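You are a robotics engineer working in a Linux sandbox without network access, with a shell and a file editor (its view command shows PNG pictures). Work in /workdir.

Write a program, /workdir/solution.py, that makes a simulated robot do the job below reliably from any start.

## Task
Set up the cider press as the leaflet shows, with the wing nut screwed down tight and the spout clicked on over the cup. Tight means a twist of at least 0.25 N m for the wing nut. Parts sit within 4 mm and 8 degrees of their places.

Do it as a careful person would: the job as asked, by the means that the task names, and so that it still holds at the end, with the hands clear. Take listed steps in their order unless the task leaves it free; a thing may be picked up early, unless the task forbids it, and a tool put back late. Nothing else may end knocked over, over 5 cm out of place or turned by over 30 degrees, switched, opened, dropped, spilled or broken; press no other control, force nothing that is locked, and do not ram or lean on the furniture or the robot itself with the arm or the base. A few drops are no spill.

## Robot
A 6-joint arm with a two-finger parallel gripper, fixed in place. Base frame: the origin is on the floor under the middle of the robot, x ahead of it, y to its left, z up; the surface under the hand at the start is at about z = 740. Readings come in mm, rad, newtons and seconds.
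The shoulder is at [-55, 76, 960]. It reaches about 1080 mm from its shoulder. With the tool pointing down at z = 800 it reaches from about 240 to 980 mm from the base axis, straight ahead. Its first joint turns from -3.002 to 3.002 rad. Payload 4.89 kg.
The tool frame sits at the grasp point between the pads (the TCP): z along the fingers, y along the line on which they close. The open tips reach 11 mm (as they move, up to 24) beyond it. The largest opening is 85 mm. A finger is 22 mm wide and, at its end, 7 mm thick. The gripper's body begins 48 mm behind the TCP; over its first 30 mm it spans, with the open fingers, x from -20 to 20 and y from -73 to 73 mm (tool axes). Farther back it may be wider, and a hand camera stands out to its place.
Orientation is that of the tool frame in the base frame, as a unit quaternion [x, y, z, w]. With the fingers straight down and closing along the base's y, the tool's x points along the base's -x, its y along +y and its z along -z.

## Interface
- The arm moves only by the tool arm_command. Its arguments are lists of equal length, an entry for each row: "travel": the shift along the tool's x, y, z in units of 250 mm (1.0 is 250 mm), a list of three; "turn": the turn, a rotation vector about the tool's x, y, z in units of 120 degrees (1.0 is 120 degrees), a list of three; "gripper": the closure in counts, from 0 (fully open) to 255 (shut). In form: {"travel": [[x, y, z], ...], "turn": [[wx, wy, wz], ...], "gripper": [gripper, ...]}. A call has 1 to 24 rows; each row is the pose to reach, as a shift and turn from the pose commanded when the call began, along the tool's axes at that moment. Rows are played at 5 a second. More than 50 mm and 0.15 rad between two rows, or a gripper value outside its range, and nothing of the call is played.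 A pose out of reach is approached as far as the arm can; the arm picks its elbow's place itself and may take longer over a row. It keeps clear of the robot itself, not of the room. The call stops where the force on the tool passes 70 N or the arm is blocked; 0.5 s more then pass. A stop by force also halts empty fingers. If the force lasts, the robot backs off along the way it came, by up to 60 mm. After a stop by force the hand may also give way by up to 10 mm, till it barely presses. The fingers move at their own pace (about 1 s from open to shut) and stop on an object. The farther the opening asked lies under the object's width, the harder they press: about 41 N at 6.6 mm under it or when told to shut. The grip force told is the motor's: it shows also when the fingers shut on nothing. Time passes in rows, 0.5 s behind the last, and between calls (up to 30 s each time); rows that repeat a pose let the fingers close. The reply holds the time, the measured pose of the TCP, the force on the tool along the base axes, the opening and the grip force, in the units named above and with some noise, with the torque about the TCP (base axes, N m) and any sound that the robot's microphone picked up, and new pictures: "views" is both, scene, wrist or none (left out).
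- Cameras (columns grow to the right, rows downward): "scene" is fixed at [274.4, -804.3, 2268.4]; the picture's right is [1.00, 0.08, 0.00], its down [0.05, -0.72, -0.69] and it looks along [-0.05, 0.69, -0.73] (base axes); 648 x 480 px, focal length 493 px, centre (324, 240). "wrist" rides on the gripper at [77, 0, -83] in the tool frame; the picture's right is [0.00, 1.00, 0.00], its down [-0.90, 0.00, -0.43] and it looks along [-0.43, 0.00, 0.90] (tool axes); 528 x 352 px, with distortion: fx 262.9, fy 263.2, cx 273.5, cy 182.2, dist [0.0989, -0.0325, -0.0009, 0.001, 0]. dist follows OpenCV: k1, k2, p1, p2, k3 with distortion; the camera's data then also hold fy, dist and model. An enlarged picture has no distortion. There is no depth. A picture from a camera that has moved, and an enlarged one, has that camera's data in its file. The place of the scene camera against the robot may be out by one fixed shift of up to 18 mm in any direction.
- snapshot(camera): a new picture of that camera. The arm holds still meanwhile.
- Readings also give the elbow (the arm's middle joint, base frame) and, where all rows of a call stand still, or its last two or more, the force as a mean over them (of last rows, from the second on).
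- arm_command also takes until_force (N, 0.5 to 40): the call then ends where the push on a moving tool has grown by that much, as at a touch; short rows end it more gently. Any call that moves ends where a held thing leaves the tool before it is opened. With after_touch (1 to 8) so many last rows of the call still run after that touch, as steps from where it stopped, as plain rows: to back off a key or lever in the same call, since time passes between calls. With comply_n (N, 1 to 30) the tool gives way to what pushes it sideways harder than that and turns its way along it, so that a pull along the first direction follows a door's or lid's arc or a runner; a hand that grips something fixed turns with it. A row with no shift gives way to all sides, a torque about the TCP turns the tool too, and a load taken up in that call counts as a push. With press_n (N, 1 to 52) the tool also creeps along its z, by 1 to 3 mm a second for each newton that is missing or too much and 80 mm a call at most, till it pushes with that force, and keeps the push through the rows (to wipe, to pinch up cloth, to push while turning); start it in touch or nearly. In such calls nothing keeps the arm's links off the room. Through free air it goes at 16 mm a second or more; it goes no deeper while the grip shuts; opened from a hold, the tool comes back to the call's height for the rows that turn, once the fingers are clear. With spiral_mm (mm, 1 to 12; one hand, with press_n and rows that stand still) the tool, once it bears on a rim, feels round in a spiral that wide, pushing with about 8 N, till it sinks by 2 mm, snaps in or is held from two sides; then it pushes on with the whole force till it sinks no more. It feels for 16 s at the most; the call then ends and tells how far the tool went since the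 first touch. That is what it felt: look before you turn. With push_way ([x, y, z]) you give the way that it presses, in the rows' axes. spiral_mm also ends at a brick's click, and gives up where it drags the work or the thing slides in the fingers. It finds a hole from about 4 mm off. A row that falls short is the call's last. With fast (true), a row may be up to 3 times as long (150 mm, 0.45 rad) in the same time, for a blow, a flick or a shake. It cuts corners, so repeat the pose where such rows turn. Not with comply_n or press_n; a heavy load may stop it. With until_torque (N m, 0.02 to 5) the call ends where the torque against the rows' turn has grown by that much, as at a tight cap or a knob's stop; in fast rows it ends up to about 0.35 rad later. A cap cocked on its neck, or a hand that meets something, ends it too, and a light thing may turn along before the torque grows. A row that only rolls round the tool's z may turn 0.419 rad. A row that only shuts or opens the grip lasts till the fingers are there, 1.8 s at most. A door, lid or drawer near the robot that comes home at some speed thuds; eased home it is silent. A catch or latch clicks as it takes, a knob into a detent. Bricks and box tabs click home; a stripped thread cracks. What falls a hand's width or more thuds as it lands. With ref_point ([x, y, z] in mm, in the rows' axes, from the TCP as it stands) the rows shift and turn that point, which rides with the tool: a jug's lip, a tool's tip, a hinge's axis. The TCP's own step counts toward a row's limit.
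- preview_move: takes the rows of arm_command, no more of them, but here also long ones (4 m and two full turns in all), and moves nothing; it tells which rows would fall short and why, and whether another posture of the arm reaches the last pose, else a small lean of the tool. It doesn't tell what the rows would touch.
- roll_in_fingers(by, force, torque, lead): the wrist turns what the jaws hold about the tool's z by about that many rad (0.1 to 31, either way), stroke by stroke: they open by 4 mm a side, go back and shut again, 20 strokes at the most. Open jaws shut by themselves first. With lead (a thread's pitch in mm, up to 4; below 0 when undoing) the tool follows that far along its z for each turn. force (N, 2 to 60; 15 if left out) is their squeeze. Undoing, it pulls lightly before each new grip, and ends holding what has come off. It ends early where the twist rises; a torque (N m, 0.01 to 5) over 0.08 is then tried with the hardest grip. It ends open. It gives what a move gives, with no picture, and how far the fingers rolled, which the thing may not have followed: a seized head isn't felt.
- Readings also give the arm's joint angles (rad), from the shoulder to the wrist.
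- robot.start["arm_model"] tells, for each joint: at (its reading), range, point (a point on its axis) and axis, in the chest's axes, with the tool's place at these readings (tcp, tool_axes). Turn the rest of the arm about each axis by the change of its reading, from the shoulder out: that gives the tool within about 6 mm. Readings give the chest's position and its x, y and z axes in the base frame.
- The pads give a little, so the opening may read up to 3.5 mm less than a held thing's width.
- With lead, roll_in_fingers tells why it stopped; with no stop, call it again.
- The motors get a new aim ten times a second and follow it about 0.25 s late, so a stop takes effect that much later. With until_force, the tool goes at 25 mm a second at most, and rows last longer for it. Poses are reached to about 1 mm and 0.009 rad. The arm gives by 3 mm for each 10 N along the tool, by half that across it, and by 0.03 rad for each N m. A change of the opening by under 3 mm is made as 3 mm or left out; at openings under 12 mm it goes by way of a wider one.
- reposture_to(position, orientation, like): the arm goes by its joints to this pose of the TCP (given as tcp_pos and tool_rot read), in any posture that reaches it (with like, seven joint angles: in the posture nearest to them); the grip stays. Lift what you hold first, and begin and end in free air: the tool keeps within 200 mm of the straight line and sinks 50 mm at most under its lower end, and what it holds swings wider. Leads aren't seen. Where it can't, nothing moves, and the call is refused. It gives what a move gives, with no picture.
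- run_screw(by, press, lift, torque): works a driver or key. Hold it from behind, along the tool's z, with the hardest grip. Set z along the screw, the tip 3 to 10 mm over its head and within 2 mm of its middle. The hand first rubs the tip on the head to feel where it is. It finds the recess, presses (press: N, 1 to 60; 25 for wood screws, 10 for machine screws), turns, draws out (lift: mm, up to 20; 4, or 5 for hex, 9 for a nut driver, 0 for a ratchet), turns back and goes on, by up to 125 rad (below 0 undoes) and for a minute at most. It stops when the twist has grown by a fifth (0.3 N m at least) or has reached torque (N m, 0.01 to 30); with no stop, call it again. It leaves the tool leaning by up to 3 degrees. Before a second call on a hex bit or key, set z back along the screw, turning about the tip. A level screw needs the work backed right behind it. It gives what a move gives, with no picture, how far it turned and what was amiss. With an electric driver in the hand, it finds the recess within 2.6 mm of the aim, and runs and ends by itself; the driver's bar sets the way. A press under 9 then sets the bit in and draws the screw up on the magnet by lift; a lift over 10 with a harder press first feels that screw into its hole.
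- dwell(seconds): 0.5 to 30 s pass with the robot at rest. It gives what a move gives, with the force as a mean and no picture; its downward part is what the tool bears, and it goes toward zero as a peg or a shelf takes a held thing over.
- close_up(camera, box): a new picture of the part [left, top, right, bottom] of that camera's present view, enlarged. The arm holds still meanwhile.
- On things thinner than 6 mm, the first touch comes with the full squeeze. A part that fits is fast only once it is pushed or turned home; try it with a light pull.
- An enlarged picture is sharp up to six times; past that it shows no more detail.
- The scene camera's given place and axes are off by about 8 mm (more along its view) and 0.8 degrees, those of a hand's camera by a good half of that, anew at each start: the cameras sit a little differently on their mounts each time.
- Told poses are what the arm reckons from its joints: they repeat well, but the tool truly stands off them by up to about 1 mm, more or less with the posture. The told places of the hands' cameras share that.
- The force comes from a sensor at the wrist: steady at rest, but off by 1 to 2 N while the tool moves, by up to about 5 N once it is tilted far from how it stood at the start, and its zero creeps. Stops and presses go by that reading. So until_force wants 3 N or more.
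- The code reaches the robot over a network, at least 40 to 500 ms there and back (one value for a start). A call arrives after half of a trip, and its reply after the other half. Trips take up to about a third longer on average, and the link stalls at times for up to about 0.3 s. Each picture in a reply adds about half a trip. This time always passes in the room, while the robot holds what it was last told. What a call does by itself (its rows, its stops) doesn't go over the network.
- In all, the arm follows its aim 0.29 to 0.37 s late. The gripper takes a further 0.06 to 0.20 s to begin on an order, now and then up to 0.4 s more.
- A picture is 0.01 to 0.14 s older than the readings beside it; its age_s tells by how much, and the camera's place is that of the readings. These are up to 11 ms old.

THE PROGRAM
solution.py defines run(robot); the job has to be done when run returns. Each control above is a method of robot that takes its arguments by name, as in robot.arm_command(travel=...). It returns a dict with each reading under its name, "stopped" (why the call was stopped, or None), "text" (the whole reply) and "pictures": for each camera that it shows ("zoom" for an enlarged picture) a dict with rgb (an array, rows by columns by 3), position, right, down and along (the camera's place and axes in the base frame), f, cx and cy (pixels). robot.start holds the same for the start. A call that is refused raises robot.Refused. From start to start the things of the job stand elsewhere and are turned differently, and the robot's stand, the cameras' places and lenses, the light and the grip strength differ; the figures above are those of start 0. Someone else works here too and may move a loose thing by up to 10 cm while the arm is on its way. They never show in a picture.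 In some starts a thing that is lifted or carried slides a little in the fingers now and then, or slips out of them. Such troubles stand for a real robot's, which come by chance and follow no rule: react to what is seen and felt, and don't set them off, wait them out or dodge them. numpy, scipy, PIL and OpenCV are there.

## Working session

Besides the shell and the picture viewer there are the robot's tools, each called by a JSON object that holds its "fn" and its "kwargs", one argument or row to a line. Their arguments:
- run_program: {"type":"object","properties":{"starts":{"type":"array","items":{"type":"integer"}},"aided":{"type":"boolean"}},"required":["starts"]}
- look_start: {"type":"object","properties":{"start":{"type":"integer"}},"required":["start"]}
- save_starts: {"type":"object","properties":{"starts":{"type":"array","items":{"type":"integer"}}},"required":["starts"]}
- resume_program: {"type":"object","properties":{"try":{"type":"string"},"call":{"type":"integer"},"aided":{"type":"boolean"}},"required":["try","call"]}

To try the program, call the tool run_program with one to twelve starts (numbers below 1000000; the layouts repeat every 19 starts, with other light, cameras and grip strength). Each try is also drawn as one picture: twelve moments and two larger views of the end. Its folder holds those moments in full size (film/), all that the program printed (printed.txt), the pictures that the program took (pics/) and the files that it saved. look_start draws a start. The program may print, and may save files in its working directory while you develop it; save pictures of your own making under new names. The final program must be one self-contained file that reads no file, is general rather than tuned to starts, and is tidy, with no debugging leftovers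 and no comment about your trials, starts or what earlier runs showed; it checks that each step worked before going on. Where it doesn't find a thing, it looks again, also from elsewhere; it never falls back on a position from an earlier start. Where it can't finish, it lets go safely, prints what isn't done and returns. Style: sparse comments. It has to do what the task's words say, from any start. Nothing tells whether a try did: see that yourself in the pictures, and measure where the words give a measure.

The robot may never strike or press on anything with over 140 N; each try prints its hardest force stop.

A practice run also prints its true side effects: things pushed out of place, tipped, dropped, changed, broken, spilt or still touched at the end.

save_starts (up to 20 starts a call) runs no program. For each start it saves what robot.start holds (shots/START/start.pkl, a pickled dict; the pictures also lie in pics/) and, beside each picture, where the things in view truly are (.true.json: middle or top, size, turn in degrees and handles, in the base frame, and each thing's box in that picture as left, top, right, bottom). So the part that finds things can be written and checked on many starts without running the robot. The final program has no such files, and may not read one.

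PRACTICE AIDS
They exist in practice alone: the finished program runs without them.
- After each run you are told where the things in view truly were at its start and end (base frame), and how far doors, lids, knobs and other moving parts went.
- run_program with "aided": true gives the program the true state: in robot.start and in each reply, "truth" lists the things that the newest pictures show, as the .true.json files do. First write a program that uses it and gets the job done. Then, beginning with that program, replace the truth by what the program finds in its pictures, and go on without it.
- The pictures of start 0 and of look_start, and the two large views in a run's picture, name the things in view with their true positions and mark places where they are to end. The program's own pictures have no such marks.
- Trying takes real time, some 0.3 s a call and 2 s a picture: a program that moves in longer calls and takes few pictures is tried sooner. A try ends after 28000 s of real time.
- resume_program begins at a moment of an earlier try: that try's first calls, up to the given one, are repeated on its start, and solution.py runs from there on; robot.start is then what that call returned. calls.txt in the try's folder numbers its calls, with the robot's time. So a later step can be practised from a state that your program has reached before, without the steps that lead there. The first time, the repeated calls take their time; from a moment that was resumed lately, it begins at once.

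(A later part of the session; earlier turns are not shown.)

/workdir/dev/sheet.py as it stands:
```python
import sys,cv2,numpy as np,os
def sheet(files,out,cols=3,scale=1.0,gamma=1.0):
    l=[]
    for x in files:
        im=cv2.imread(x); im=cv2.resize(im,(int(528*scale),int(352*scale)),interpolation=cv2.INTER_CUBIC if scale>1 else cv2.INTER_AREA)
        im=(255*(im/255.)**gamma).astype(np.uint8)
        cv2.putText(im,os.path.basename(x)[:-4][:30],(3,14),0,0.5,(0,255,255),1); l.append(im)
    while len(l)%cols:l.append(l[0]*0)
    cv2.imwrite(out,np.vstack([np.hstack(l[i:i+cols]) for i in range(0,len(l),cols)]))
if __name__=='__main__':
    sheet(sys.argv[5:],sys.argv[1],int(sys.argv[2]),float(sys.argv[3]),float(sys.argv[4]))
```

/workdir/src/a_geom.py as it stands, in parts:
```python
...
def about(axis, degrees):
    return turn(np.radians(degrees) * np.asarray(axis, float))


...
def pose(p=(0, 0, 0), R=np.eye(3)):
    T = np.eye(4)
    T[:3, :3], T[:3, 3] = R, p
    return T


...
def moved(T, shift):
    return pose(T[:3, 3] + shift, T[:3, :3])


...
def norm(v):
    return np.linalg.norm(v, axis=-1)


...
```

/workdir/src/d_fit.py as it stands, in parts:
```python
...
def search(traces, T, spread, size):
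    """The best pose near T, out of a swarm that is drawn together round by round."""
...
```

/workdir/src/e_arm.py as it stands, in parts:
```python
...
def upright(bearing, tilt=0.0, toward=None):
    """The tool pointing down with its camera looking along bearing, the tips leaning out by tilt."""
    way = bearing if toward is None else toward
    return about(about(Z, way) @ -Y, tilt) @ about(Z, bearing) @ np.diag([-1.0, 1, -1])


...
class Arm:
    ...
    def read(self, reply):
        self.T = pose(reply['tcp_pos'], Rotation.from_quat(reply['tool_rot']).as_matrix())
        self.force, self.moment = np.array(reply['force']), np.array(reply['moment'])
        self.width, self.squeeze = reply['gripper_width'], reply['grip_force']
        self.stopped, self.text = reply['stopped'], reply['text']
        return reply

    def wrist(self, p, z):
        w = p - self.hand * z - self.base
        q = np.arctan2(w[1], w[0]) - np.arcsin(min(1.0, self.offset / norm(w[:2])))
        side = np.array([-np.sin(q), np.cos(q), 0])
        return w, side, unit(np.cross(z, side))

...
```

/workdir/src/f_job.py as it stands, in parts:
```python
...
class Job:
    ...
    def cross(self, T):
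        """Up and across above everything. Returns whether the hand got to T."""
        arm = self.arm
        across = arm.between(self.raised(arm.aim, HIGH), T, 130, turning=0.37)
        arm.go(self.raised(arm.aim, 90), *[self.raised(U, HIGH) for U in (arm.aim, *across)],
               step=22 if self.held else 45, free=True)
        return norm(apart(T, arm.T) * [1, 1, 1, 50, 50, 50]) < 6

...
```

{"fn": "run_program", "kwargs": {
  "starts": [31,32,33,34,35,36,37,38,39,40,41,42]
}}

```text
start 31: the program ran to its end; ended at 1513 s after 644 calls; force stops 0; side effects: none; picture: runs/028_start31/film.png
truly, at the start (base frame, mm): cider press stand middle [614.0, 388.0, 852.0], turned -45.0 degrees; drain plate middle [420.0, 553.0, 756.0], turned -50.0 degrees; apple pulp basket middle [427.0, 722.0, 783.0], turned -50.0 degrees; half board middle [818.0, 292.0, 760.0], turned -45.0 degrees; half board middle [914.0, 196.0, 760.0], turned -45.0 degrees; press block middle [690.0, 226.0, 757.0], turned 45.0 degrees; press block middle [724.0, 192.0, 757.0], turned 45.0 degrees; press block middle [832.0, 192.0, 757.0], turned 135.0 degrees; press block middle [777.0, -30.0, 751.0], turned 164.0 degrees; pressure plate middle [872.0, 108.0, 756.0], turned -45.0 degrees; cider cup middle [526.0, 650.0, 766.0], turned 142.0 degrees; wing nut middle [807.0, 49.0, 760.0], turned -45.0 degrees; juice spout middle [314.0, 685.0, 758.0], turned 67.0 degrees; painted tray middle [801.0, 179.0, 747.0], turned -45.0 degrees
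truly, at the end (base frame, mm): cider press stand middle [614.0, 388.0, 852.0], turned -45.0 degrees; drain plate middle [638.0, 412.0, 818.0], turned -51.0 degrees; apple pulp basket middle [638.0, 412.0, 849.0], turned -45.0 degrees; half board middle [660.0, 433.0, 885.0], turned -45.0 degrees; half board middle [616.0, 390.0, 885.0], turned 135.0 degrees; press block middle [655.0, 429.0, 916.0], turned -45.0 degrees; press block middle [621.0, 429.0, 902.0], turned 45.0 degrees; press block middle [655.0, 395.0, 902.0], turned -135.0 degrees; press block middle [622.0, 394.0, 916.0], turned 136.0 degrees; pressure plate middle [639.0, 412.0, 937.0], turned 45.0 degrees; cider cup middle [551.0, 325.0, 774.0], turned 88.0 degrees; wing nut middle [638.0, 412.0, 961.0], turned 177.0 degrees; juice spout middle [568.0, 342.0, 816.0], turned -45.0 degrees; painted tray middle [801.0, 179.0, 747.0], turned -45.0 degrees
[152 p35] SLIP block [292. -17. 168.]
[168 p41] EXAMINED block [293. -17.  16.] 0 0.88
[283 p73] EXAMINED block [ 411. -212.   10.] 1 0.82
[350 p85] SLIP wing nut [ 375. -136.  220.]
[367 p91] EXAMINED wing nut [ 485. -185.   14.] 0 0.6
[531 p114] ASKEW cup
[545 p117] EXAMINED cup [-255.   61.   25.] 0 0.8
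[557 p119] SLIP cup [-256.   61.   66.]
[573 p125] EXAMINED cup [-250.   56.   26.] 0 0.82
The cider press is set up.

start 32: the program ran to its end; ended at 1105 s after 538 calls; force stops 0; side effects: none; picture: runs/028_start32/film.png
truly, at the start (base frame, mm): cider press stand middle [649.0, 423.0, 852.0], turned -45.0 degrees; drain plate middle [456.0, 520.0, 756.0], turned -45.0 degrees; apple pulp basket middle [448.0, 688.0, 783.0], turned -45.0 degrees; half board middle [853.0, 334.0, 760.0], turned -45.0 degrees; half board middle [949.0, 238.0, 760.0], turned -45.0 degrees; press block middle [725.0, 269.0, 757.0], turned 45.0 degrees; press block middle [738.0, 218.0, 757.0], turned 30.0 degrees; press block middle [793.0, 201.0, 757.0], turned 45.0 degrees; press block middle [827.0, 167.0, 757.0], turned 45.0 degrees; pressure plate middle [907.0, 151.0, 756.0], turned -45.0 degrees; cider cup middle [564.0, 600.0, 766.0], turned -45.0 degrees; wing nut middle [731.0, 99.0, 754.0], turned -73.0 degrees; juice spout middle [371.0, 628.0, 758.0], turned 135.0 degrees
truly, at the end (base frame, mm): cider press stand middle [586.0, 379.0, 852.0], turned -46.0 degrees; drain plate middle [610.0, 402.0, 818.0], turned -76.0 degrees; apple pulp basket middle [611.0, 403.0, 849.0], turned -46.0 degrees; half board middle [588.0, 381.0, 885.0], turned 134.0 degrees; half board middle [633.0, 424.0, 885.0], turned -46.0 degrees; press block middle [628.0, 418.0, 916.0], turned -46.0 degrees; press block middle [594.0, 386.0, 916.0], turned -46.0 degrees; press block middle [627.0, 385.0, 902.0], turned 43.0 degrees; press block middle [593.0, 419.0, 902.0], turned 44.0 degrees; pressure plate middle [611.0, 403.0, 937.0], turned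 43.0 degrees; cider cup middle [522.0, 316.0, 774.0], turned -60.0 degrees; wing nut middle [610.0, 402.0, 961.0], turned -25.0 degrees; juice spout middle [539.0, 334.0, 816.0], turned -46.0 degrees; painted tray middle [448.0, 610.0, 747.0], turned -45.0 degrees; painted tray middle [837.0, 221.0, 747.0], turned -45.0 degrees
[477 p88] SLIP spout [-235.  -41.  260.]
[493 p94] EXAMINED spout [-257.  -33.   18.] 2 0.71
The cider press is set up.

start 33: the program ran to its end; ended at 1066 s after 536 calls; force stops 0; side effects: none; picture: runs/028_start33/film.png
truly, at the start (base frame, mm): cider press stand middle [649.0, 282.0, 852.0], turned -45.0 degrees; drain plate middle [429.0, 369.0, 756.0], turned -49.0 degrees; apple pulp basket middle [431.0, 537.0, 783.0], turned -49.0 degrees; half board middle [849.0, 187.0, 760.0], turned -44.0 degrees; half board middle [995.0, -3.0, 754.0], turned -135.0 degrees; press block middle [722.0, 120.0, 757.0], turned 46.0 degrees; press block middle [756.0, 87.0, 757.0], turned 46.0 degrees; press block middle [790.0, 53.0, 757.0], turned 46.0 degrees; press block middle [825.0, 20.0, 757.0], turned 46.0 degrees; pressure plate middle [905.0, 4.0, 756.0], turned -44.0 degrees; cider cup middle [534.0, 470.0, 766.0], turned 136.0 degrees; wing nut middle [978.0, 80.0, 760.0], turned -112.0 degrees; juice spout middle [374.0, 458.0, 758.0], turned -91.0 degrees; painted tray middle [833.0, 74.0, 747.0], turned -44.0 degrees
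truly, at the end (base frame, mm): cider press stand middle [649.0, 282.0, 852.0], turned -45.0 degrees; drain plate middle [673.0, 305.0, 818.0], turned -34.0 degrees; apple pulp basket middle [674.0, 305.0, 849.0], turned -45.0 degrees; half board middle [695.0, 327.0, 885.0], turned -45.0 degrees; half board middle [652.0, 284.0, 885.0], turned 135.0 degrees; press block middle [691.0, 288.0, 902.0], turned 45.0 degrees; press block middle [656.0, 289.0, 916.0], turned -46.0 degrees; press block middle [657.0, 323.0, 902.0], turned 45.0 degrees; press block middle [691.0, 322.0, 916.0], turned -45.0 degrees; pressure plate middle [674.0, 306.0, 937.0], turned -120.0 degrees; cider cup middle [586.0, 218.0, 774.0], turned 57.0 degrees; wing nut middle [673.0, 306.0, 961.0], turned -38.0 degrees; juice spout middle [603.0, 236.0, 816.0], turned -45.0 degrees; painted tray middle [833.0, 74.0, 747.0], turned -44.0 degrees; painted tray middle [426.0, 460.0, 747.0], turned -49.0 degrees; cider press leaflet middle [866.0, 516.0, 873.0], turned -47.0 degrees
truly, parts that move: radio tuning knob turns from 0 (shut) to 270 (open) degrees: 0 at the start, 0 to 0 on the way, 0 at the end
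[65 p18] SLIP basket [-335.   -7.  176.]
[81 p24] EXAMINED basket [-243.  -43.   62.] 21 0.58
[467 p92] EXAMINED cup [-189.   26.   26.] 0 0.7
The cider press is set up.

start 34: the program ran to its end; ended at 1034 s after 498 calls; force stops 0; side effects: none; picture: runs/028_start34/film.png
truly, at the start (base frame, mm): cider press stand middle [614.0, 388.0, 852.0], turned -45.0 degrees; drain plate middle [421.0, 484.0, 756.0], turned -45.0 degrees; apple pulp basket middle [412.0, 653.0, 783.0], turned -45.0 degrees; half board middle [818.0, 299.0, 760.0], turned -45.0 degrees; half board middle [914.0, 203.0, 760.0], turned -45.0 degrees; press block middle [690.0, 233.0, 757.0], turned 45.0 degrees; press block middle [724.0, 200.0, 757.0], turned 45.0 degrees; press block middle [730.0, 144.0, 757.0], turned -132.0 degrees; press block middle [792.0, 132.0, 757.0], turned 45.0 degrees; pressure plate middle [889.0, 127.0, 756.0], turned -53.0 degrees; cider cup middle [529.0, 564.0, 766.0], turned -45.0 degrees; wing nut middle [817.0, -35.0, 754.0], turned -178.0 degrees; juice spout middle [262.0, 590.0, 758.0], turned -12.0 degrees; painted tray middle [412.0, 575.0, 747.0], turned -45.0 degrees
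truly, at the end (base frame, mm): cider press stand middle [614.0, 388.0, 852.0], turned -45.0 degrees; drain plate middle [638.0, 411.0, 818.0], turned -44.0 degrees; apple pulp basket middle [638.0, 412.0, 849.0], turned -45.0 degrees; half board middle [660.0, 434.0, 885.0], turned -45.0 degrees; half board middle [617.0, 391.0, 885.0], turned 135.0 degrees; press block middle [620.0, 395.0, 916.0], turned 134.0 degrees; press block middle [621.0, 430.0, 902.0], turned 44.0 degrees; press block middle [655.0, 429.0, 916.0], turned 135.0 degrees; press block middle [655.0, 395.0, 902.0], turned 44.0 degrees; pressure plate middle [638.0, 412.0, 937.0], turned -144.0 degrees; cider cup middle [551.0, 324.0, 774.0], turned -59.0 degrees; wing nut middle [638.0, 412.0, 961.0], turned 157.0 degrees; juice spout middle [568.0, 342.0, 816.0], turned -45.0 degrees; painted tray middle [801.0, 186.0, 747.0], turned -45.0 degrees; painted tray middle [412.0, 575.0, 747.0], turned -45.0 degrees
[230 p53] EXAMINED block [234. -82.  17.] 0 0.85
The cider press is set up.

start 35: the program ran to its end; ended at 994 s after 512 calls; force stops 0; side effects: none; picture: runs/028_start35/film.png
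truly, at the start (base frame, mm): cider press stand middle [578.0, 281.0, 852.0], turned -45.0 degrees; drain plate middle [385.0, 378.0, 756.0], turned -45.0 degrees; apple pulp basket middle [377.0, 547.0, 783.0], turned -45.0 degrees; half board middle [782.0, 193.0, 760.0], turned -45.0 degrees; half board middle [911.0, -26.0, 754.0], turned -145.0 degrees; press block middle [655.0, 127.0, 757.0], turned 45.0 degrees; press block middle [654.0, 76.0, 757.0], turned 39.0 degrees; press block middle [711.0, 28.0, 757.0], turned -131.0 degrees; press block middle [757.0, 25.0, 757.0], turned 45.0 degrees; pressure plate middle [837.0, 9.0, 756.0], turned -45.0 degrees; cider cup middle [494.0, 458.0, 766.0], turned -45.0 degrees; wing nut middle [771.0, -49.0, 760.0], turned -45.0 degrees; painted tray middle [766.0, 80.0, 747.0], turned -45.0 degrees
truly, at the end (base frame, mm): cider press stand middle [578.0, 281.0, 852.0], turned -45.0 degrees; drain plate middle [602.0, 306.0, 818.0], turned -125.0 degrees; apple pulp basket middle [603.0, 305.0, 849.0], turned -45.0 degrees; half board middle [624.0, 327.0, 885.0], turned -45.0 degrees; half board middle [581.0, 284.0, 885.0], turned 135.0 degrees; press block middle [586.0, 322.0, 902.0], turned 45.0 degrees; press block middle [586.0, 289.0, 916.0], turned 135.0 degrees; press block middle [620.0, 323.0, 916.0], turned -45.0 degrees; press block middle [620.0, 288.0, 902.0], turned -135.0 degrees; pressure plate middle [603.0, 305.0, 937.0], turned 46.0 degrees; cider cup middle [516.0, 219.0, 774.0], turned -90.0 degrees; wing nut middle [602.0, 305.0, 961.0], turned 0.0 degrees; juice spout middle [533.0, 236.0, 816.0], turned -45.0 degrees; painted tray middle [377.0, 469.0, 747.0], turned -45.0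 degrees; painted tray middle [766.0, 80.0, 747.0], turned -45.0 degrees
[36 p13] SLIP drain plate [-205. -101.  109.]
[52 p19] EXAMINED drain plate [-206. -102.   16.] 0 0.7
The cider press is set up.

start 36: the program ran to its end; ended at 1222 s after 582 calls; force stops 0; side effects: none; picture: runs/028_start36/film.png
truly, at the start (base frame, mm): cider press stand middle [649.0, 211.0, 852.0], turned -45.0 degrees; drain plate middle [456.0, 308.0, 756.0], turned -45.0 degrees; apple pulp basket middle [447.0, 476.0, 783.0], turned -45.0 degrees; half board middle [853.0, 122.0, 760.0], turned -45.0 degrees; half board middle [949.0, 26.0, 760.0], turned -45.0 degrees; press block middle [725.0, 57.0, 757.0], turned 45.0 degrees; press block middle [759.0, 23.0, 757.0], turned 45.0 degrees; press block middle [740.0, -116.0, 751.0], turned -31.0 degrees; press block middle [827.0, -45.0, 757.0], turned 45.0 degrees; pressure plate middle [907.0, -61.0, 756.0], turned -45.0 degrees; cider cup middle [564.0, 388.0, 766.0], turned -45.0 degrees; wing nut middle [854.0, -124.0, 760.0], turned 163.0 degrees; juice spout middle [353.0, 420.0, 758.0], turned -128.0 degrees
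truly, at the end (base frame, mm): cider press stand middle [649.0, 211.0, 852.0], turned -45.0 degrees; drain plate middle [673.0, 235.0, 818.0], turned -75.0 degrees; apple pulp basket middle [674.0, 235.0, 849.0], turned -45.0 degrees; half board middle [695.0, 256.0, 885.0], turned -45.0 degrees; half board middle [652.0, 213.0, 885.0], turned 135.0 degrees; press block middle [691.0, 251.0, 916.0], turned -45.0 degrees; press block middle [656.0, 253.0, 902.0], turned 44.0 degrees; press block middle [655.0, 219.0, 916.0], turned 135.0 degrees; press block middle [690.0, 218.0, 902.0], turned -135.0 degrees; pressure plate middle [673.0, 236.0, 937.0], turned -121.0 degrees; cider cup middle [587.0, 148.0, 774.0], turned -45.0 degrees; wing nut middle [673.0, 235.0, 961.0], turned 141.0 degrees; juice spout middle [603.0, 165.0, 816.0], turned -45.0 degrees; painted tray middle [448.0, 398.0, 747.0], turned -45.0 degrees; painted tray middle [837.0, 9.0, 747.0], turned -45.0 degrees
[124 p29] ASKEW half board
[141 p32] EXAMINED half board [271. -15.  19.] 0 0.82
[154 p34] SLIP half board [269. -17. 117.]
[171 p40] EXAMINED half board [313.  32.  19.] 0 0.78
[239 p52] SLIP block [211. -90.  58.]
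[256 p58] EXAMINED block [206. -88.  17.] 0 0.8
The cider press is set up.

start 37: the program ran to its end; ended at 1200 s after 575 calls; force stops 0; side effects: none; picture: runs/028_start37/film.png
truly, at the start (base frame, mm): cider press stand middle [649.0, 211.0, 852.0], turned -45.0 degrees; drain plate middle [456.0, 308.0, 756.0], turned -45.0 degrees; apple pulp basket middle [447.0, 476.0, 783.0], turned -45.0 degrees; half board middle [853.0, 122.0, 760.0], turned -45.0 degrees; half board middle [949.0, 26.0, 760.0], turned -45.0 degrees; press block middle [725.0, 57.0, 757.0], turned 45.0 degrees; press block middle [759.0, 23.0, 757.0], turned 45.0 degrees; press block middle [793.0, -11.0, 757.0], turned 45.0 degrees; press block middle [827.0, -45.0, 757.0], turned 45.0 degrees; pressure plate middle [890.0, -75.0, 756.0], turned 51.0 degrees; cider cup middle [564.0, 388.0, 766.0], turned -45.0 degrees; wing nut middle [841.0, -120.0, 760.0], turned -45.0 degrees; juice spout middle [361.0, 426.0, 758.0], turned -162.0 degrees; painted tray middle [837.0, 9.0, 747.0], turned -45.0 degrees
truly, at the end (base frame, mm): cider press stand middle [649.0, 211.0, 852.0], turned -45.0 degrees; drain plate middle [674.0, 234.0, 818.0], turned -15.0 degrees; apple pulp basket middle [674.0, 235.0, 849.0], turned -45.0 degrees; half board middle [695.0, 257.0, 885.0], turned -45.0 degrees; half board middle [652.0, 213.0, 885.0], turned 135.0 degrees; press block middle [657.0, 252.0, 902.0], turned -135.0 degrees; press block middle [692.0, 251.0, 916.0], turned -45.0 degrees; press block middle [657.0, 217.0, 916.0], turned -45.0 degrees; press block middle [691.0, 218.0, 902.0], turned -135.0 degrees; pressure plate middle [674.0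, 235.0, 937.0], turned 163.0 degrees; cider cup middle [586.0, 148.0, 774.0], turned -75.0 degrees; wing nut middle [673.0, 235.0, 961.0], turned -17.0 degrees; juice spout middle [604.0, 165.0, 816.0], turned -45.0 degrees; painted tray middle [448.0, 398.0, 747.0], turned -45.0 degrees; painted tray middle [837.0, 9.0, 747.0], turned -45.0 degrees
[255 p55] SLIP pressure plate [254. -44. 258.]
[272 p61] EXAMINED pressure plate [291. -49.  15.] 1 0.67
[484 p91] SLIP spout [-116.  -97.  261.]
[500 p97] EXAMINED spout [-126.   26.   13.] 128 0.71
[501 p97] PLAN ASIDE spout 4.54 865 (np.float64(28.0), 30)
[504 p98] PLAN ASIDE spout 4.48 809 (np.float64(28.0), 31)
[527 p102] EXAMINED spout [-274. -101.   17.] 3 0.67
The cider press is set up.

start 38: the program ran to its end; ended at 1017 s after 483 calls; force stops 0; side effects: none; picture: runs/028_start38/film.png
truly, at the start (base frame, mm): cider press stand middle [614.0, 317.0, 852.0], turned -45.0 degrees; drain plate middle [421.0, 414.0, 756.0], turned -45.0 degrees; apple pulp basket middle [412.0, 582.0, 783.0], turned -45.0 degrees; half board middle [818.0, 228.0, 760.0], turned -45.0 degrees; half board middle [914.0, 132.0, 760.0], turned -45.0 degrees; press block middle [690.0, 163.0, 757.0], turned 45.0 degrees; press block middle [724.0, 129.0, 757.0], turned 45.0 degrees; press block middle [746.0, 50.0, 757.0], turned -24.0 degrees; press block middle [815.0, 142.0, 757.0], turned 147.0 degrees; pressure plate middle [872.0, 45.0, 756.0], turned -45.0 degrees; cider cup middle [552.0, 511.0, 766.0], turned 120.0 degrees; wing nut middle [822.0, -89.0, 754.0], turned -3.0 degrees; juice spout middle [269.0, 487.0, 758.0], turned 22.0 degrees; painted tray middle [412.0, 504.0, 747.0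], turned -45.0 degrees
truly, at the end (base frame, mm): cider press stand middle [614.0, 317.0, 852.0], turned -45.0 degrees; drain plate middle [637.0, 341.0, 818.0], turned -15.0 degrees; apple pulp basket middle [638.0, 341.0, 849.0], turned -45.0 degrees; half board middle [660.0, 363.0, 885.0], turned -45.0 degrees; half board middle [617.0, 320.0, 885.0], turned 135.0 degrees; press block middle [621.0, 358.0, 902.0], turned 44.0 degrees; press block middle [655.0, 358.0, 916.0], turned 134.0 degrees; press block middle [620.0, 325.0, 916.0], turned 134.0 degrees; press block middle [655.0, 324.0, 902.0], turned -136.0 degrees; pressure plate middle [638.0, 341.0, 937.0], turned -121.0 degrees; cider cup middle [550.0, 254.0, 774.0], turned 104.0 degrees; wing nut middle [638.0, 341.0, 961.0], turned -25.0 degrees; juice spout middle [568.0, 271.0, 816.0], turned -45.0 degrees; painted tray middle [412.0, 504.0, 747.0], turned -45.0 degrees; painted tray middle [801.0, 115.0, 747.0], turned -45.0 degrees
The cider press is set up.

start 39: the program ran to its end; ended at 1115 s after 549 calls; force stops 0; side effects: none; picture: runs/028_start39/film.png
truly, at the start (base frame, mm): cider press stand middle [649.0, 282.0, 852.0], turned -45.0 degrees; drain plate middle [423.0, 379.0, 756.0], turned -52.0 degrees; apple pulp basket middle [435.0, 547.0, 783.0], turned -52.0 degrees; half board middle [853.0, 193.0, 760.0], turned -45.0 degrees; half board middle [949.0, 97.0, 760.0], turned -45.0 degrees; press block middle [725.0, 127.0, 757.0], turned 45.0 degrees; press block middle [729.0, 84.0, 757.0], turned -132.0 degrees; press block middle [813.0, 81.0, 757.0], turned -152.0 degrees; press block middle [827.0, 26.0, 757.0], turned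 45.0 degrees; pressure plate middle [907.0, 9.0, 756.0], turned -45.0 degrees; cider cup middle [544.0, 473.0, 766.0], turned 115.0 degrees; wing nut middle [708.0, -16.0, 754.0], turned -33.0 degrees; juice spout middle [352.0, 471.0, 758.0], turned -135.0 degrees
truly, at the end (base frame, mm): cider press stand middle [649.0, 282.0, 852.0], turned -45.0 degrees; drain plate middle [674.0, 306.0, 818.0], turned -52.0 degrees; apple pulp basket middle [674.0, 306.0, 849.0], turned -45.0 degrees; half board middle [695.0, 327.0, 885.0], turned -45.0 degrees; half board middle [652.0, 284.0, 885.0], turned 135.0 degrees; press block middle [657.0, 289.0, 916.0], turned 134.0 degrees; press block middle [691.0, 322.0, 916.0], turned -45.0 degrees; press block middle [690.0, 289.0, 902.0], turned -135.0 degrees; press block middle [657.0, 323.0, 902.0], turned 45.0 degrees; pressure plate middle [674.0, 306.0, 937.0], turned -120.0 degrees; cider cup middle [544.0, 473.0, 766.0], turned 115.0 degrees; wing nut middle [673.0, 306.0, 961.0], turned -69.0 degrees; juice spout middle [352.0, 471.0, 758.0], turned -135.0 degrees; painted tray middle [426.0, 470.0, 747.0], turned -52.0 degrees
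truly, parts that move: radio tuning knob turns from 0 (shut) to 270 (open) degrees: 0 at the start, 0 to 0 on the way, 0 at the end
[202 p47] EXAMINED block [ 196. -118.   17.] 1 0.61
Stopped: the arm could not get to where it had to be. Not done: cup, spout

start 40: the program ran to its end; ended at 1041 s after 499 calls; force stops 0; side effects: none; picture: runs/028_start40/film.png
truly, at the start (base frame, mm): cider press stand middle [649.0, 352.0, 852.0], turned -45.0 degrees; drain plate middle [456.0, 449.0, 756.0], turned -45.0 degrees; apple pulp basket middle [447.0, 617.0, 783.0], turned -45.0 degrees; half board middle [853.0, 264.0, 760.0], turned -45.0 degrees; half board middle [949.0, 167.0, 760.0], turned -45.0 degrees; press block middle [725.0, 198.0, 757.0], turned 45.0 degrees; press block middle [759.0, 164.0, 757.0], turned 45.0 degrees; press block middle [968.0, 38.0, 751.0], turned 33.0 degrees; press block middle [835.0, 115.0, 757.0], turned 56.0 degrees; pressure plate middle [907.0, 80.0, 756.0], turned -45.0 degrees; cider cup middle [564.0, 529.0, 766.0], turned -45.0 degrees; wing nut middle [815.0, -56.0, 756.0], turned -160.0 degrees; juice spout middle [370.0, 553.0, 758.0], turned 132.0 degrees
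truly, at the end (base frame, mm): cider press stand middle [649.0, 352.0, 852.0], turned -45.0 degrees; drain plate middle [673.0, 376.0, 818.0], turned -75.0 degrees; apple pulp basket middle [674.0, 377.0, 849.0], turned -45.0 degrees; half board middle [695.0, 398.0, 885.0], turned -45.0 degrees; half board middle [652.0, 355.0, 885.0], turned 135.0 degrees; press block middle [657.0, 394.0, 902.0], turned 44.0 degrees; press block middle [691.0, 393.0, 916.0], turned -46.0 degrees; press block middle [656.0, 360.0, 916.0], turned -47.0 degrees; press block middle [691.0, 360.0, 902.0], turned -136.0 degrees; pressure plate middle [674.0, 377.0, 937.0], turned -121.0 degrees; cider cup middle [586.0, 289.0, 774.0], turned -75.0 degrees; wing nut middle [673.0, 376.0, 961.0], turned 160.0 degrees; juice spout middle [603.0, 307.0, 816.0], turned -45.0 degrees; painted tray middle [836.0, 151.0, 747.0], turned -45.0 degrees; painted tray middle [448.0, 540.0, 747.0], turned -45.0 degrees
[93 p26] EXAMINED half board [205. -15.  20.] 0 0.78
The cider press is set up.

start 41: the program ran to its end; ended at 1267 s after 590 calls; force stops 0; side effects: none; picture: runs/028_start41/film.png
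truly, at the start (base frame, mm): cider press stand middle [755.0, 246.0, 852.0], turned -45.0 degrees; drain plate middle [562.0, 343.0, 756.0], turned -45.0 degrees; apple pulp basket middle [553.0, 511.0, 783.0], turned -45.0 degrees; half board middle [959.0, 158.0, 760.0], turned -45.0 degrees; half board middle [1055.0, 61.0, 760.0], turned -45.0 degrees; press block middle [832.0, 92.0, 757.0], turned 45.0 degrees; press block middle [865.0, 58.0, 757.0], turned 45.0 degrees; press block middle [899.0, 24.0, 757.0], turned 45.0 degrees; press block middle [933.0, -10.0, 757.0], turned 45.0 degrees; pressure plate middle [1013.0, -26.0, 756.0], turned -45.0 degrees; cider cup middle [670.0, 423.0, 766.0], turned -45.0 degrees; wing nut middle [899.0, -127.0, 757.0], turned -11.0 degrees; juice spout middle [435.0, 473.0, 758.0], turned 145.0 degrees
truly, at the end (base frame, mm): cider press stand middle [755.0, 246.0, 852.0], turned -45.0 degrees; drain plate middle [780.0, 271.0, 818.0], turned -62.0 degrees; apple pulp basket middle [780.0, 271.0, 849.0], turned -45.0 degrees; half board middle [759.0, 250.0, 885.0], turned 135.0 degrees; half board middle [802.0, 292.0, 885.0], turned -46.0 degrees; press block middle [797.0, 287.0, 916.0], turned -46.0 degrees; press block middle [764.0, 288.0, 902.0], turned 44.0 degrees; press block middle [763.0, 254.0, 916.0], turned -46.0 degrees; press block middle [797.0, 253.0, 902.0], turned 44.0 degrees; pressure plate middle [780.0, 270.0, 937.0], turned 26.0 degrees; cider cup middle [692.0, 184.0, 774.0], turned -45.0 degrees; wing nut middle [779.0, 270.0, 961.0], turned -36.0 degrees; juice spout middle [710.0, 201.0, 816.0], turned -45.0 degrees; painted tray middle [943.0, 45.0, 747.0], turned -45.0 degrees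; painted tray middle [554.0, 434.0, 747.0], turned -45.0 degrees
truly, parts that move: radio tuning knob turns from 0 (shut) to 270 (open) degrees: 0 at the start, 0 to 0 on the way, 0 at the end
[113 p28] PLAN ASIDE half board 0.61 1112 (np.float64(44.287190585387876), 2)
[117 p29] PLAN ASIDE half board 0.52 1123 (np.float64(44.287190585387876), 2)
[126 p30] SLIP half board [206.  49.  40.]
[143 p36] EXAMINED half board [208.  57.  20.] 2 0.8
[144 p36] PLAN ASIDE half board 0.78 1042 (np.float64(18.15), 2)
[148 p37] PLAN ASIDE half board 0.92 1123 (np.float64(18.15), 2)
[170 p41] EXAMINED half board [-339.    5.   19.] 1 0.68
[347 p80] EXAMINED pressure plate [ 323. -119.   15.] 1 0.63
The cider press is set up.

start 42: the program ran to its end; ended at 1202 s after 511 calls; force stops 0; side effects: none; picture: runs/028_start42/film.png
truly, at the start (base frame, mm): cider press stand middle [614.0, 317.0, 852.0], turned -45.0 degrees; drain plate middle [404.0, 413.0, 756.0], turned -41.0 degrees; apple pulp basket middle [385.0, 581.0, 783.0], turned -41.0 degrees; half board middle [818.0, 228.0, 760.0], turned -45.0 degrees; half board middle [914.0, 132.0, 760.0], turned -45.0 degrees; press block middle [689.0, 175.0, 757.0], turned -137.0 degrees; press block middle [703.0, 106.0, 757.0], turned -120.0 degrees; press block middle [817.0, -8.0, 757.0], turned 103.0 degrees; press block middle [792.0, 61.0, 757.0], turned 45.0 degrees; pressure plate middle [872.0, 45.0, 756.0], turned -45.0 degrees; cider cup middle [491.0, 504.0, 766.0], turned -41.0 degrees; wing nut middle [713.0, -34.0, 754.0], turned 4.0 degrees; juice spout middle [331.0, 490.0, 758.0], turned -180.0 degrees
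truly, at the end (base frame, mm): cider press stand middle [614.0, 317.0, 852.0], turned -45.0 degrees; drain plate middle [638.0, 341.0, 818.0], turned -133.0 degrees; apple pulp basket middle [638.0, 341.0, 849.0], turned -45.0 degrees; half board middle [660.0, 363.0, 885.0], turned -45.0 degrees; half board middle [617.0, 320.0, 885.0], turned 135.0 degrees; press block middle [622.0, 323.0, 916.0], turned -44.0 degrees; press block middle [655.0, 358.0, 916.0], turned 136.0 degrees; press block middle [655.0, 324.0, 902.0], turned -135.0 degrees; press block middle [621.0, 359.0, 902.0], turned 45.0 degrees; pressure plate middle [638.0, 341.0, 937.0], turned 46.0 degrees; cider cup middle [550.0, 254.0, 774.0], turned -71.0 degrees; wing nut middle [638.0, 341.0, 961.0], turned -15.0 degrees; juice spout middle [568.0, 271.0, 816.0], turned -45.0 degrees; painted tray middle [801.0, 115.0, 747.0], turned -45.0 degrees; painted tray middle [390.0, 503.0, 747.0], turned -41.0 degrees
[46 p17] EXAMINED drain plate [-233.  -88.   16.] 0 0.75
The cider press is set up.
```

```bash
cd /workdir/runs/028_start39; tail -6 notes.txt | cut -c1-200; tail -14 log.txt | sed -E 's/\| chest position.*//; s/\| force:.*gripper_width/| gw/; s/\| elbow[^|]*//' | cut -c1-420; grep -c "out of reach" ../028_*/log.txt ../024_*/log.txt | grep -v ":0"; grep -B3 ASKEW ../028_start31/notes.txt ../028_start36/notes.txt | cut -c1-170;  python3 /workdir/dev/sheet.py /tmp/s.png 2 0.8 0.9 ../028_start31/fit_114.jpg ../028_start36/fit_029.jpg
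```

```text
[521 p121] refit cup 0.4 0.58 0.89 3.11 [-1.18 -0.05 -0.22]
[521 p121] plan cup -0.2
[524 p122] refit cup 0.48 0.49 2.1 1.45 [-0.07  0.15 -2.13]
[530 p125] sightings cup 56.13 (-209, 27, 26, 0, 0.41) (-211, 26, 32, 163, 0.28) (-207, 30, 37, 110, 0.22) (-202, 30, 25, 162, 0.22) (-213, 22, 42, 89, 0.18) (-209, 31, 40, 46, 0.22)
[536 p128] sightings cup 150 (-209, 26, 28, 2, 0.4) (-209, 24, 31, 6, 0.36) (-212, 30, 30, 169, 0.39) (-212, 23, 21, 170, 0.35) (-209, 25, 35, 25, 0.32) (-213, 21, 45, 91, 0.27)
[542 p131] sightings cup 56.13 (-209, 27, 26, 1, 0.43) (-211, 26, 31, 161, 0.28) (-210, 30, 29, 14, 0.25) (-211, 24, 39, 32, 0.23) (-204, 14, 40, 141, 0.17) (-216, 28, 20, 15, 0.2)
[543] arm_command {}
   clock: 1104.3 | tcp_pos: [605.7, 386.0, 1052.7] | tool_rot: [0.879, -0.458, -0.118, -0.06] | gw: 85.1 | grip_force: 0.0 | joint angles: [0.321, 0.414, 0.0, 1.299, 1.632, 1.318, -1.871] | joints allow a turn about the tool's z of: [4.887, -1.047] 
[544] arm_command {}
   clock: 1109.0 | tcp_pos: [344.3, 456.1, 1056.8] | tool_rot: [-0.381, 0.919, -0.041, -0.095] | gw: 85.1 | grip_force: 0.1 | joint angles: [0.764, 0.204, 0.0, 1.525, 1.52, 1.578, -0.019] | joints allow a turn about the tool's z of: [2.967, -2.967] 
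[545] close_up {'camera': 'wrist', 'box': [123.38336619165776, 31.03202306371827, 424.29605052202623, 231.64047928396388]}
   1.81 times; it has an f, cx and cy of its own
[546] arm_command {}
   clock: 1110.9 | tcp_pos: [256.8, 369.1, 1041.9] | tool_rot: [-0.38, 0.919, 0.039, 0.093] | gw: 85.1 | grip_force: 0.0 | joint angles: [0.749, -0.307, 0.0, 2.152, 2.049, 1.562, -0.035] | out of reach, approached as far as the arm can: row 6 (row 6: the arm would meet the robot's body; short by 18.0 mm and 0.052 rad) | joints allow a turn about the tool's z of: [2.967, -2.967] 
[547] arm_command {}
   clock: 1112.5 | tcp_pos: [256.9, 369.5, 1041.8] | tool_rot: [-0.383, 0.924, 0.0, 0.0] | gw: 85.1 | grip_force: 0.0 | joint angles: [0.756, -0.199, 0.0, 2.009, 1.81, 1.571, -0.03] | joints allow a turn about the tool's z of: [2.967, -2.967] 
[548] arm_command {}
   clock: 1113.9 | tcp_pos: [249.1, 361.5, 1040.0] | tool_rot: [-0.381, 0.921, 0.03, 0.074] | gw: 85.1 | grip_force: 0.1 | joint angles: [0.752, -0.311, 0.0, 2.143, 1.991, 1.567, -0.033] | out of reach, approached as far as the arm can: row 4 (row 4: the arm would meet the robot's body; short by 6.0 mm and 0.087 rad) | joints allow a turn about the tool's z of: [2.967, -2.967] 
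[549] arm_command {}
   clock: 1115.0 | tcp_pos: [249.1, 361.5, 1039.9] | tool_rot: [-0.381, 0.921, 0.03, 0.074] | gw: 85.1 | grip_force: 0.1 | joint angles: [0.752, -0.311, 0.0, 2.143, 1.991, 1.567, -0.033] | out of reach, approached as far as the arm can: row 2 (row 2: the arm would meet the robot's body; short by 16.0 mm and 0.0 rad) | joints allow a turn about the tool's z of: [2.967, -2.967] 
../028_start39/log.txt:3
../024_start19/log.txt:3
../028_start31/notes.txt-[526 p113] gripped 53.3 21.1 [ 0.  -0.2  0.2] [ 0.48 -0.09  0.37]
../028_start31/notes.txt-[527 p113] lifted 53.3 20.8 [ 0.2 -0.4 -0.8] [ 0.05  0.02 -0.01]
../028_start31/notes.txt-[531 p114] held [ -0.03  -0.1  -10.24] [0.11 0.12 0.48] [0.44 0.81 0.53]
../028_start31/notes.txt:[531 p114] ASKEW cup
--
../028_start36/notes.txt-[119 p28] gripped 17.9 31.6 [ 0.  -0.1  0.6] [ 0.   -0.33  0.34]
../028_start36/notes.txt-[120 p28] lifted 17.9 31.6 [ 0.7  1.2 -0.8] [-0.22  0.05 -0.04]
../028_start36/notes.txt-[124 p29] held [ 5.21 -0.55 -3.72] [0.28 8.11 0.08] [0.32 0.35 0.28]
../028_start36/notes.txt:[124 p29] ASKEW half board
```

View /tmp/s.png

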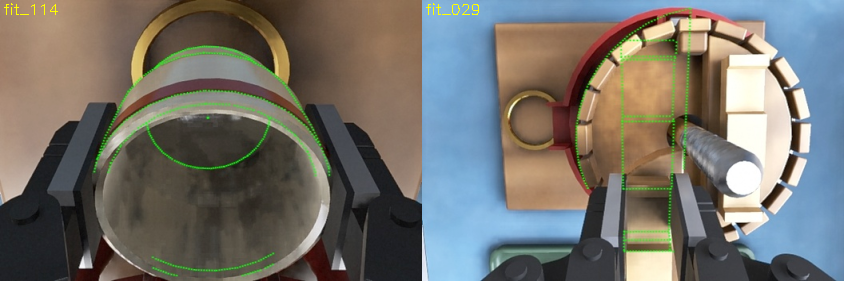

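```bash
cd /workdir/runs/028_start39; grep -E "cup" notes.txt | head -8 | cut -c1-150; python3 /workdir/dev/sheet.py /tmp/s.png 2 0.9 0.9 fit_121.jpg fit_122.jpg; python3 -c "
import cv2,numpy as np
a=cv2.imread('/tmp/s.png'); b=cv2.imread('exam_125.jpg'); b=cv2.resize(b,(a.shape[1],b.shape[0]*a.shape[1]//b.shape[1])); cv2.imwrite('/tmp/s.png',np.vstack([a,b]))"; ls pics | sed -n '121,124p'
cd /workdir; cat > solution.py <<'E'
exec(open('/workdir/dev/hooks.py').read())
def run(robot):
    job=Job(robot); arm=job.arm
    for a in (75,60,45,30,15,0,-15,-30):
      for z in (1040,1250):
        u=about(Z,a)@X
        H=pose(u*640+Z*z,upright(a)); job.cross(H); H=arm.aim
        rows=[moved(H,-u*d) for d in range(15,361,15)]
        steps=[inv(H)@U for U in rows]
        r=robot.preview_move(travel=[(D[:3,3]/250).tolist() for D in steps],turn=[[0,0,0]]*len(steps),gripper=[0]*len(steps))
        import re
        m=re.search(r'short: row (\d+)',r['text']); T=rows[int(m.group(1))-1] if m else rows[-1]
        w,side,out=arm.wrist(T[:3,3],T[:3,2]); k=w-arm.link*out; k=k-side*(k@side); s=norm(k)
        q2=np.pi/2-np.arcsin(k[2]/s)-np.arccos((425**2+s*s-392.2**2)/(2*425*s))
        print(a,z,round(norm(T[:2,3])),round(np.arctan2(side[1],side[0])-np.pi/2,2),round(q2,2),round(s),'body' in r['text'][:150])
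    m=robot.start['arm_model']; print(np.array(m['point']).round(),arm.base)
E
```

```text
[23 p11] found cup [-209.18   27.62   26.66] 0.47
[437 p82] plan cup -0.19
[440 p83] refit cup 0.42 0.58 0.91 3.06 [-0.32  0.47 -0.1 ]
[446 p86] sightings cup 56.13 (-209, 27, 26, 1, 0.41) (-208, 28, 44, 170, 0.29) (-213, 32, 43, 146, 0.24) (-208, 31, 37, 111, 0.2) (-215, 29, 43, 89, 
[452 p89] sightings cup 150 (-209, 26, 28, 2, 0.4) (-211, 30, 36, 148, 0.43) (-210, 29, 24, 10, 0.36) (-212, 28, 25, 8, 0.34) (-208, 22, 26, 175, 0.34
[458 p92] sightings cup 56.13 (-209, 27, 26, 0, 0.4) (-211, 25, 41, 165, 0.31) (-207, 30, 38, 109, 0.22) (-211, 24, 38, 31, 0.24) (-211, 19, 27, 153, 
[465 p95] sightings cup 150 (-209, 26, 28, 2, 0.41) (-212, 28, 25, 7, 0.35) (-206, 34, 24, 176, 0.35) (-206, 30, 28, 172, 0.31) (-203, 29, 45, 91, 0.2
[471 p98] sightings cup 56.13 (-209, 27, 27, 0, 0.42) (-209, 28, 44, 172, 0.31) (-207, 22, 44, 88, 0.24) (-202, 30, 24, 163, 0.21) (-212, 18, 29, 151,
307_zoom.json
307_zoom.png
317_zoom.json
317_zoom.png
```

{"fn": "run_program", "kwargs": {
  "starts": [1]
}}

```text
start 1: the program ran to its end; ended at 44 s after 32 calls; force stops 0; side effects: none; picture: runs/029_start1/film.png
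truly, at the start (base frame, mm): cider press stand middle [649.0, 282.0, 852.0], turned -45.0 degrees; drain plate middle [423.0, 379.0, 756.0], turned -52.0 degrees; apple pulp basket middle [435.0, 547.0, 783.0], turned -52.0 degrees; half board middle [853.0, 193.0, 760.0], turned -45.0 degrees; half board middle [949.0, 97.0, 760.0], turned -45.0 degrees; press block middle [725.0, 127.0, 757.0], turned 45.0 degrees; press block middle [729.0, 84.0, 757.0], turned -132.0 degrees; press block middle [813.0, 81.0, 757.0], turned -152.0 degrees; press block middle [827.0, 26.0, 757.0], turned 45.0 degrees; pressure plate middle [907.0, 9.0, 756.0], turned -45.0 degrees; cider cup middle [544.0, 473.0, 766.0], turned 115.0 degrees; wing nut middle [708.0, -16.0, 754.0], turned -33.0 degrees; juice spout middle [352.0, 471.0, 758.0], turned -135.0 degrees
truly, at the end (base frame, mm): cider press stand middle [649.0, 282.0, 852.0], turned -45.0 degrees; drain plate middle [423.0, 379.0, 756.0], turned -52.0 degrees; apple pulp basket middle [435.0, 547.0, 783.0], turned -52.0 degrees; half board middle [853.0, 193.0, 760.0], turned -45.0 degrees; half board middle [949.0, 97.0, 760.0], turned -45.0 degrees; press block middle [725.0, 127.0, 757.0], turned 45.0 degrees; press block middle [729.0, 84.0, 757.0], turned -132.0 degrees; press block middle [813.0, 81.0, 757.0], turned -152.0 degrees; press block middle [827.0, 26.0, 757.0], turned 45.0 degrees; pressure plate middle [907.0, 9.0, 756.0], turned -45.0 degrees; cider cup middle [544.0, 473.0, 766.0], turned 115.0 degrees; wing nut middle [708.0, -16.0, 754.0], turned -33.0 degrees; juice spout middle [352.0, 471.0, 758.0], turned -135.0 degrees
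75 1040 385 1.1 -0.32 406 True
75 1250 385 1.1 -0.29 588 True
60 1040 400 0.82 -0.32 407 True
60 1250 385 0.81 -0.33 581 True
45 1040 280 0.37 -0.76 337 False
45 1250 280 0.37 -0.62 541 False
30 1040 280 0.03 -0.8 333 False
30 1250 280 0.03 -0.64 539 False
15 1040 280 -0.31 -0.83 331 False
15 1250 280 -0.31 -0.66 538 False
0 1040 280 -0.66 -0.84 330 False
0 1250 280 -0.66 -0.67 537 False
-15 1040 280 -0.98 -0.83 331 False
-15 1250 280 -0.98 -0.66 538 False
-30 1040 280 -1.28 -0.8 333 False
-30 1250 280 -1.28 -0.64 539 False
[[  60.    0.    0.]
 [ 128.  120.    0.]
 [ 128.  120.    0.]
 [ 102.  -16.  423.]
 [ 437. -207.  356.]
 [ 500.  -96.  356.]
 [ 587. -146.  256.]] [ 60.1   0.1 960. ]
```

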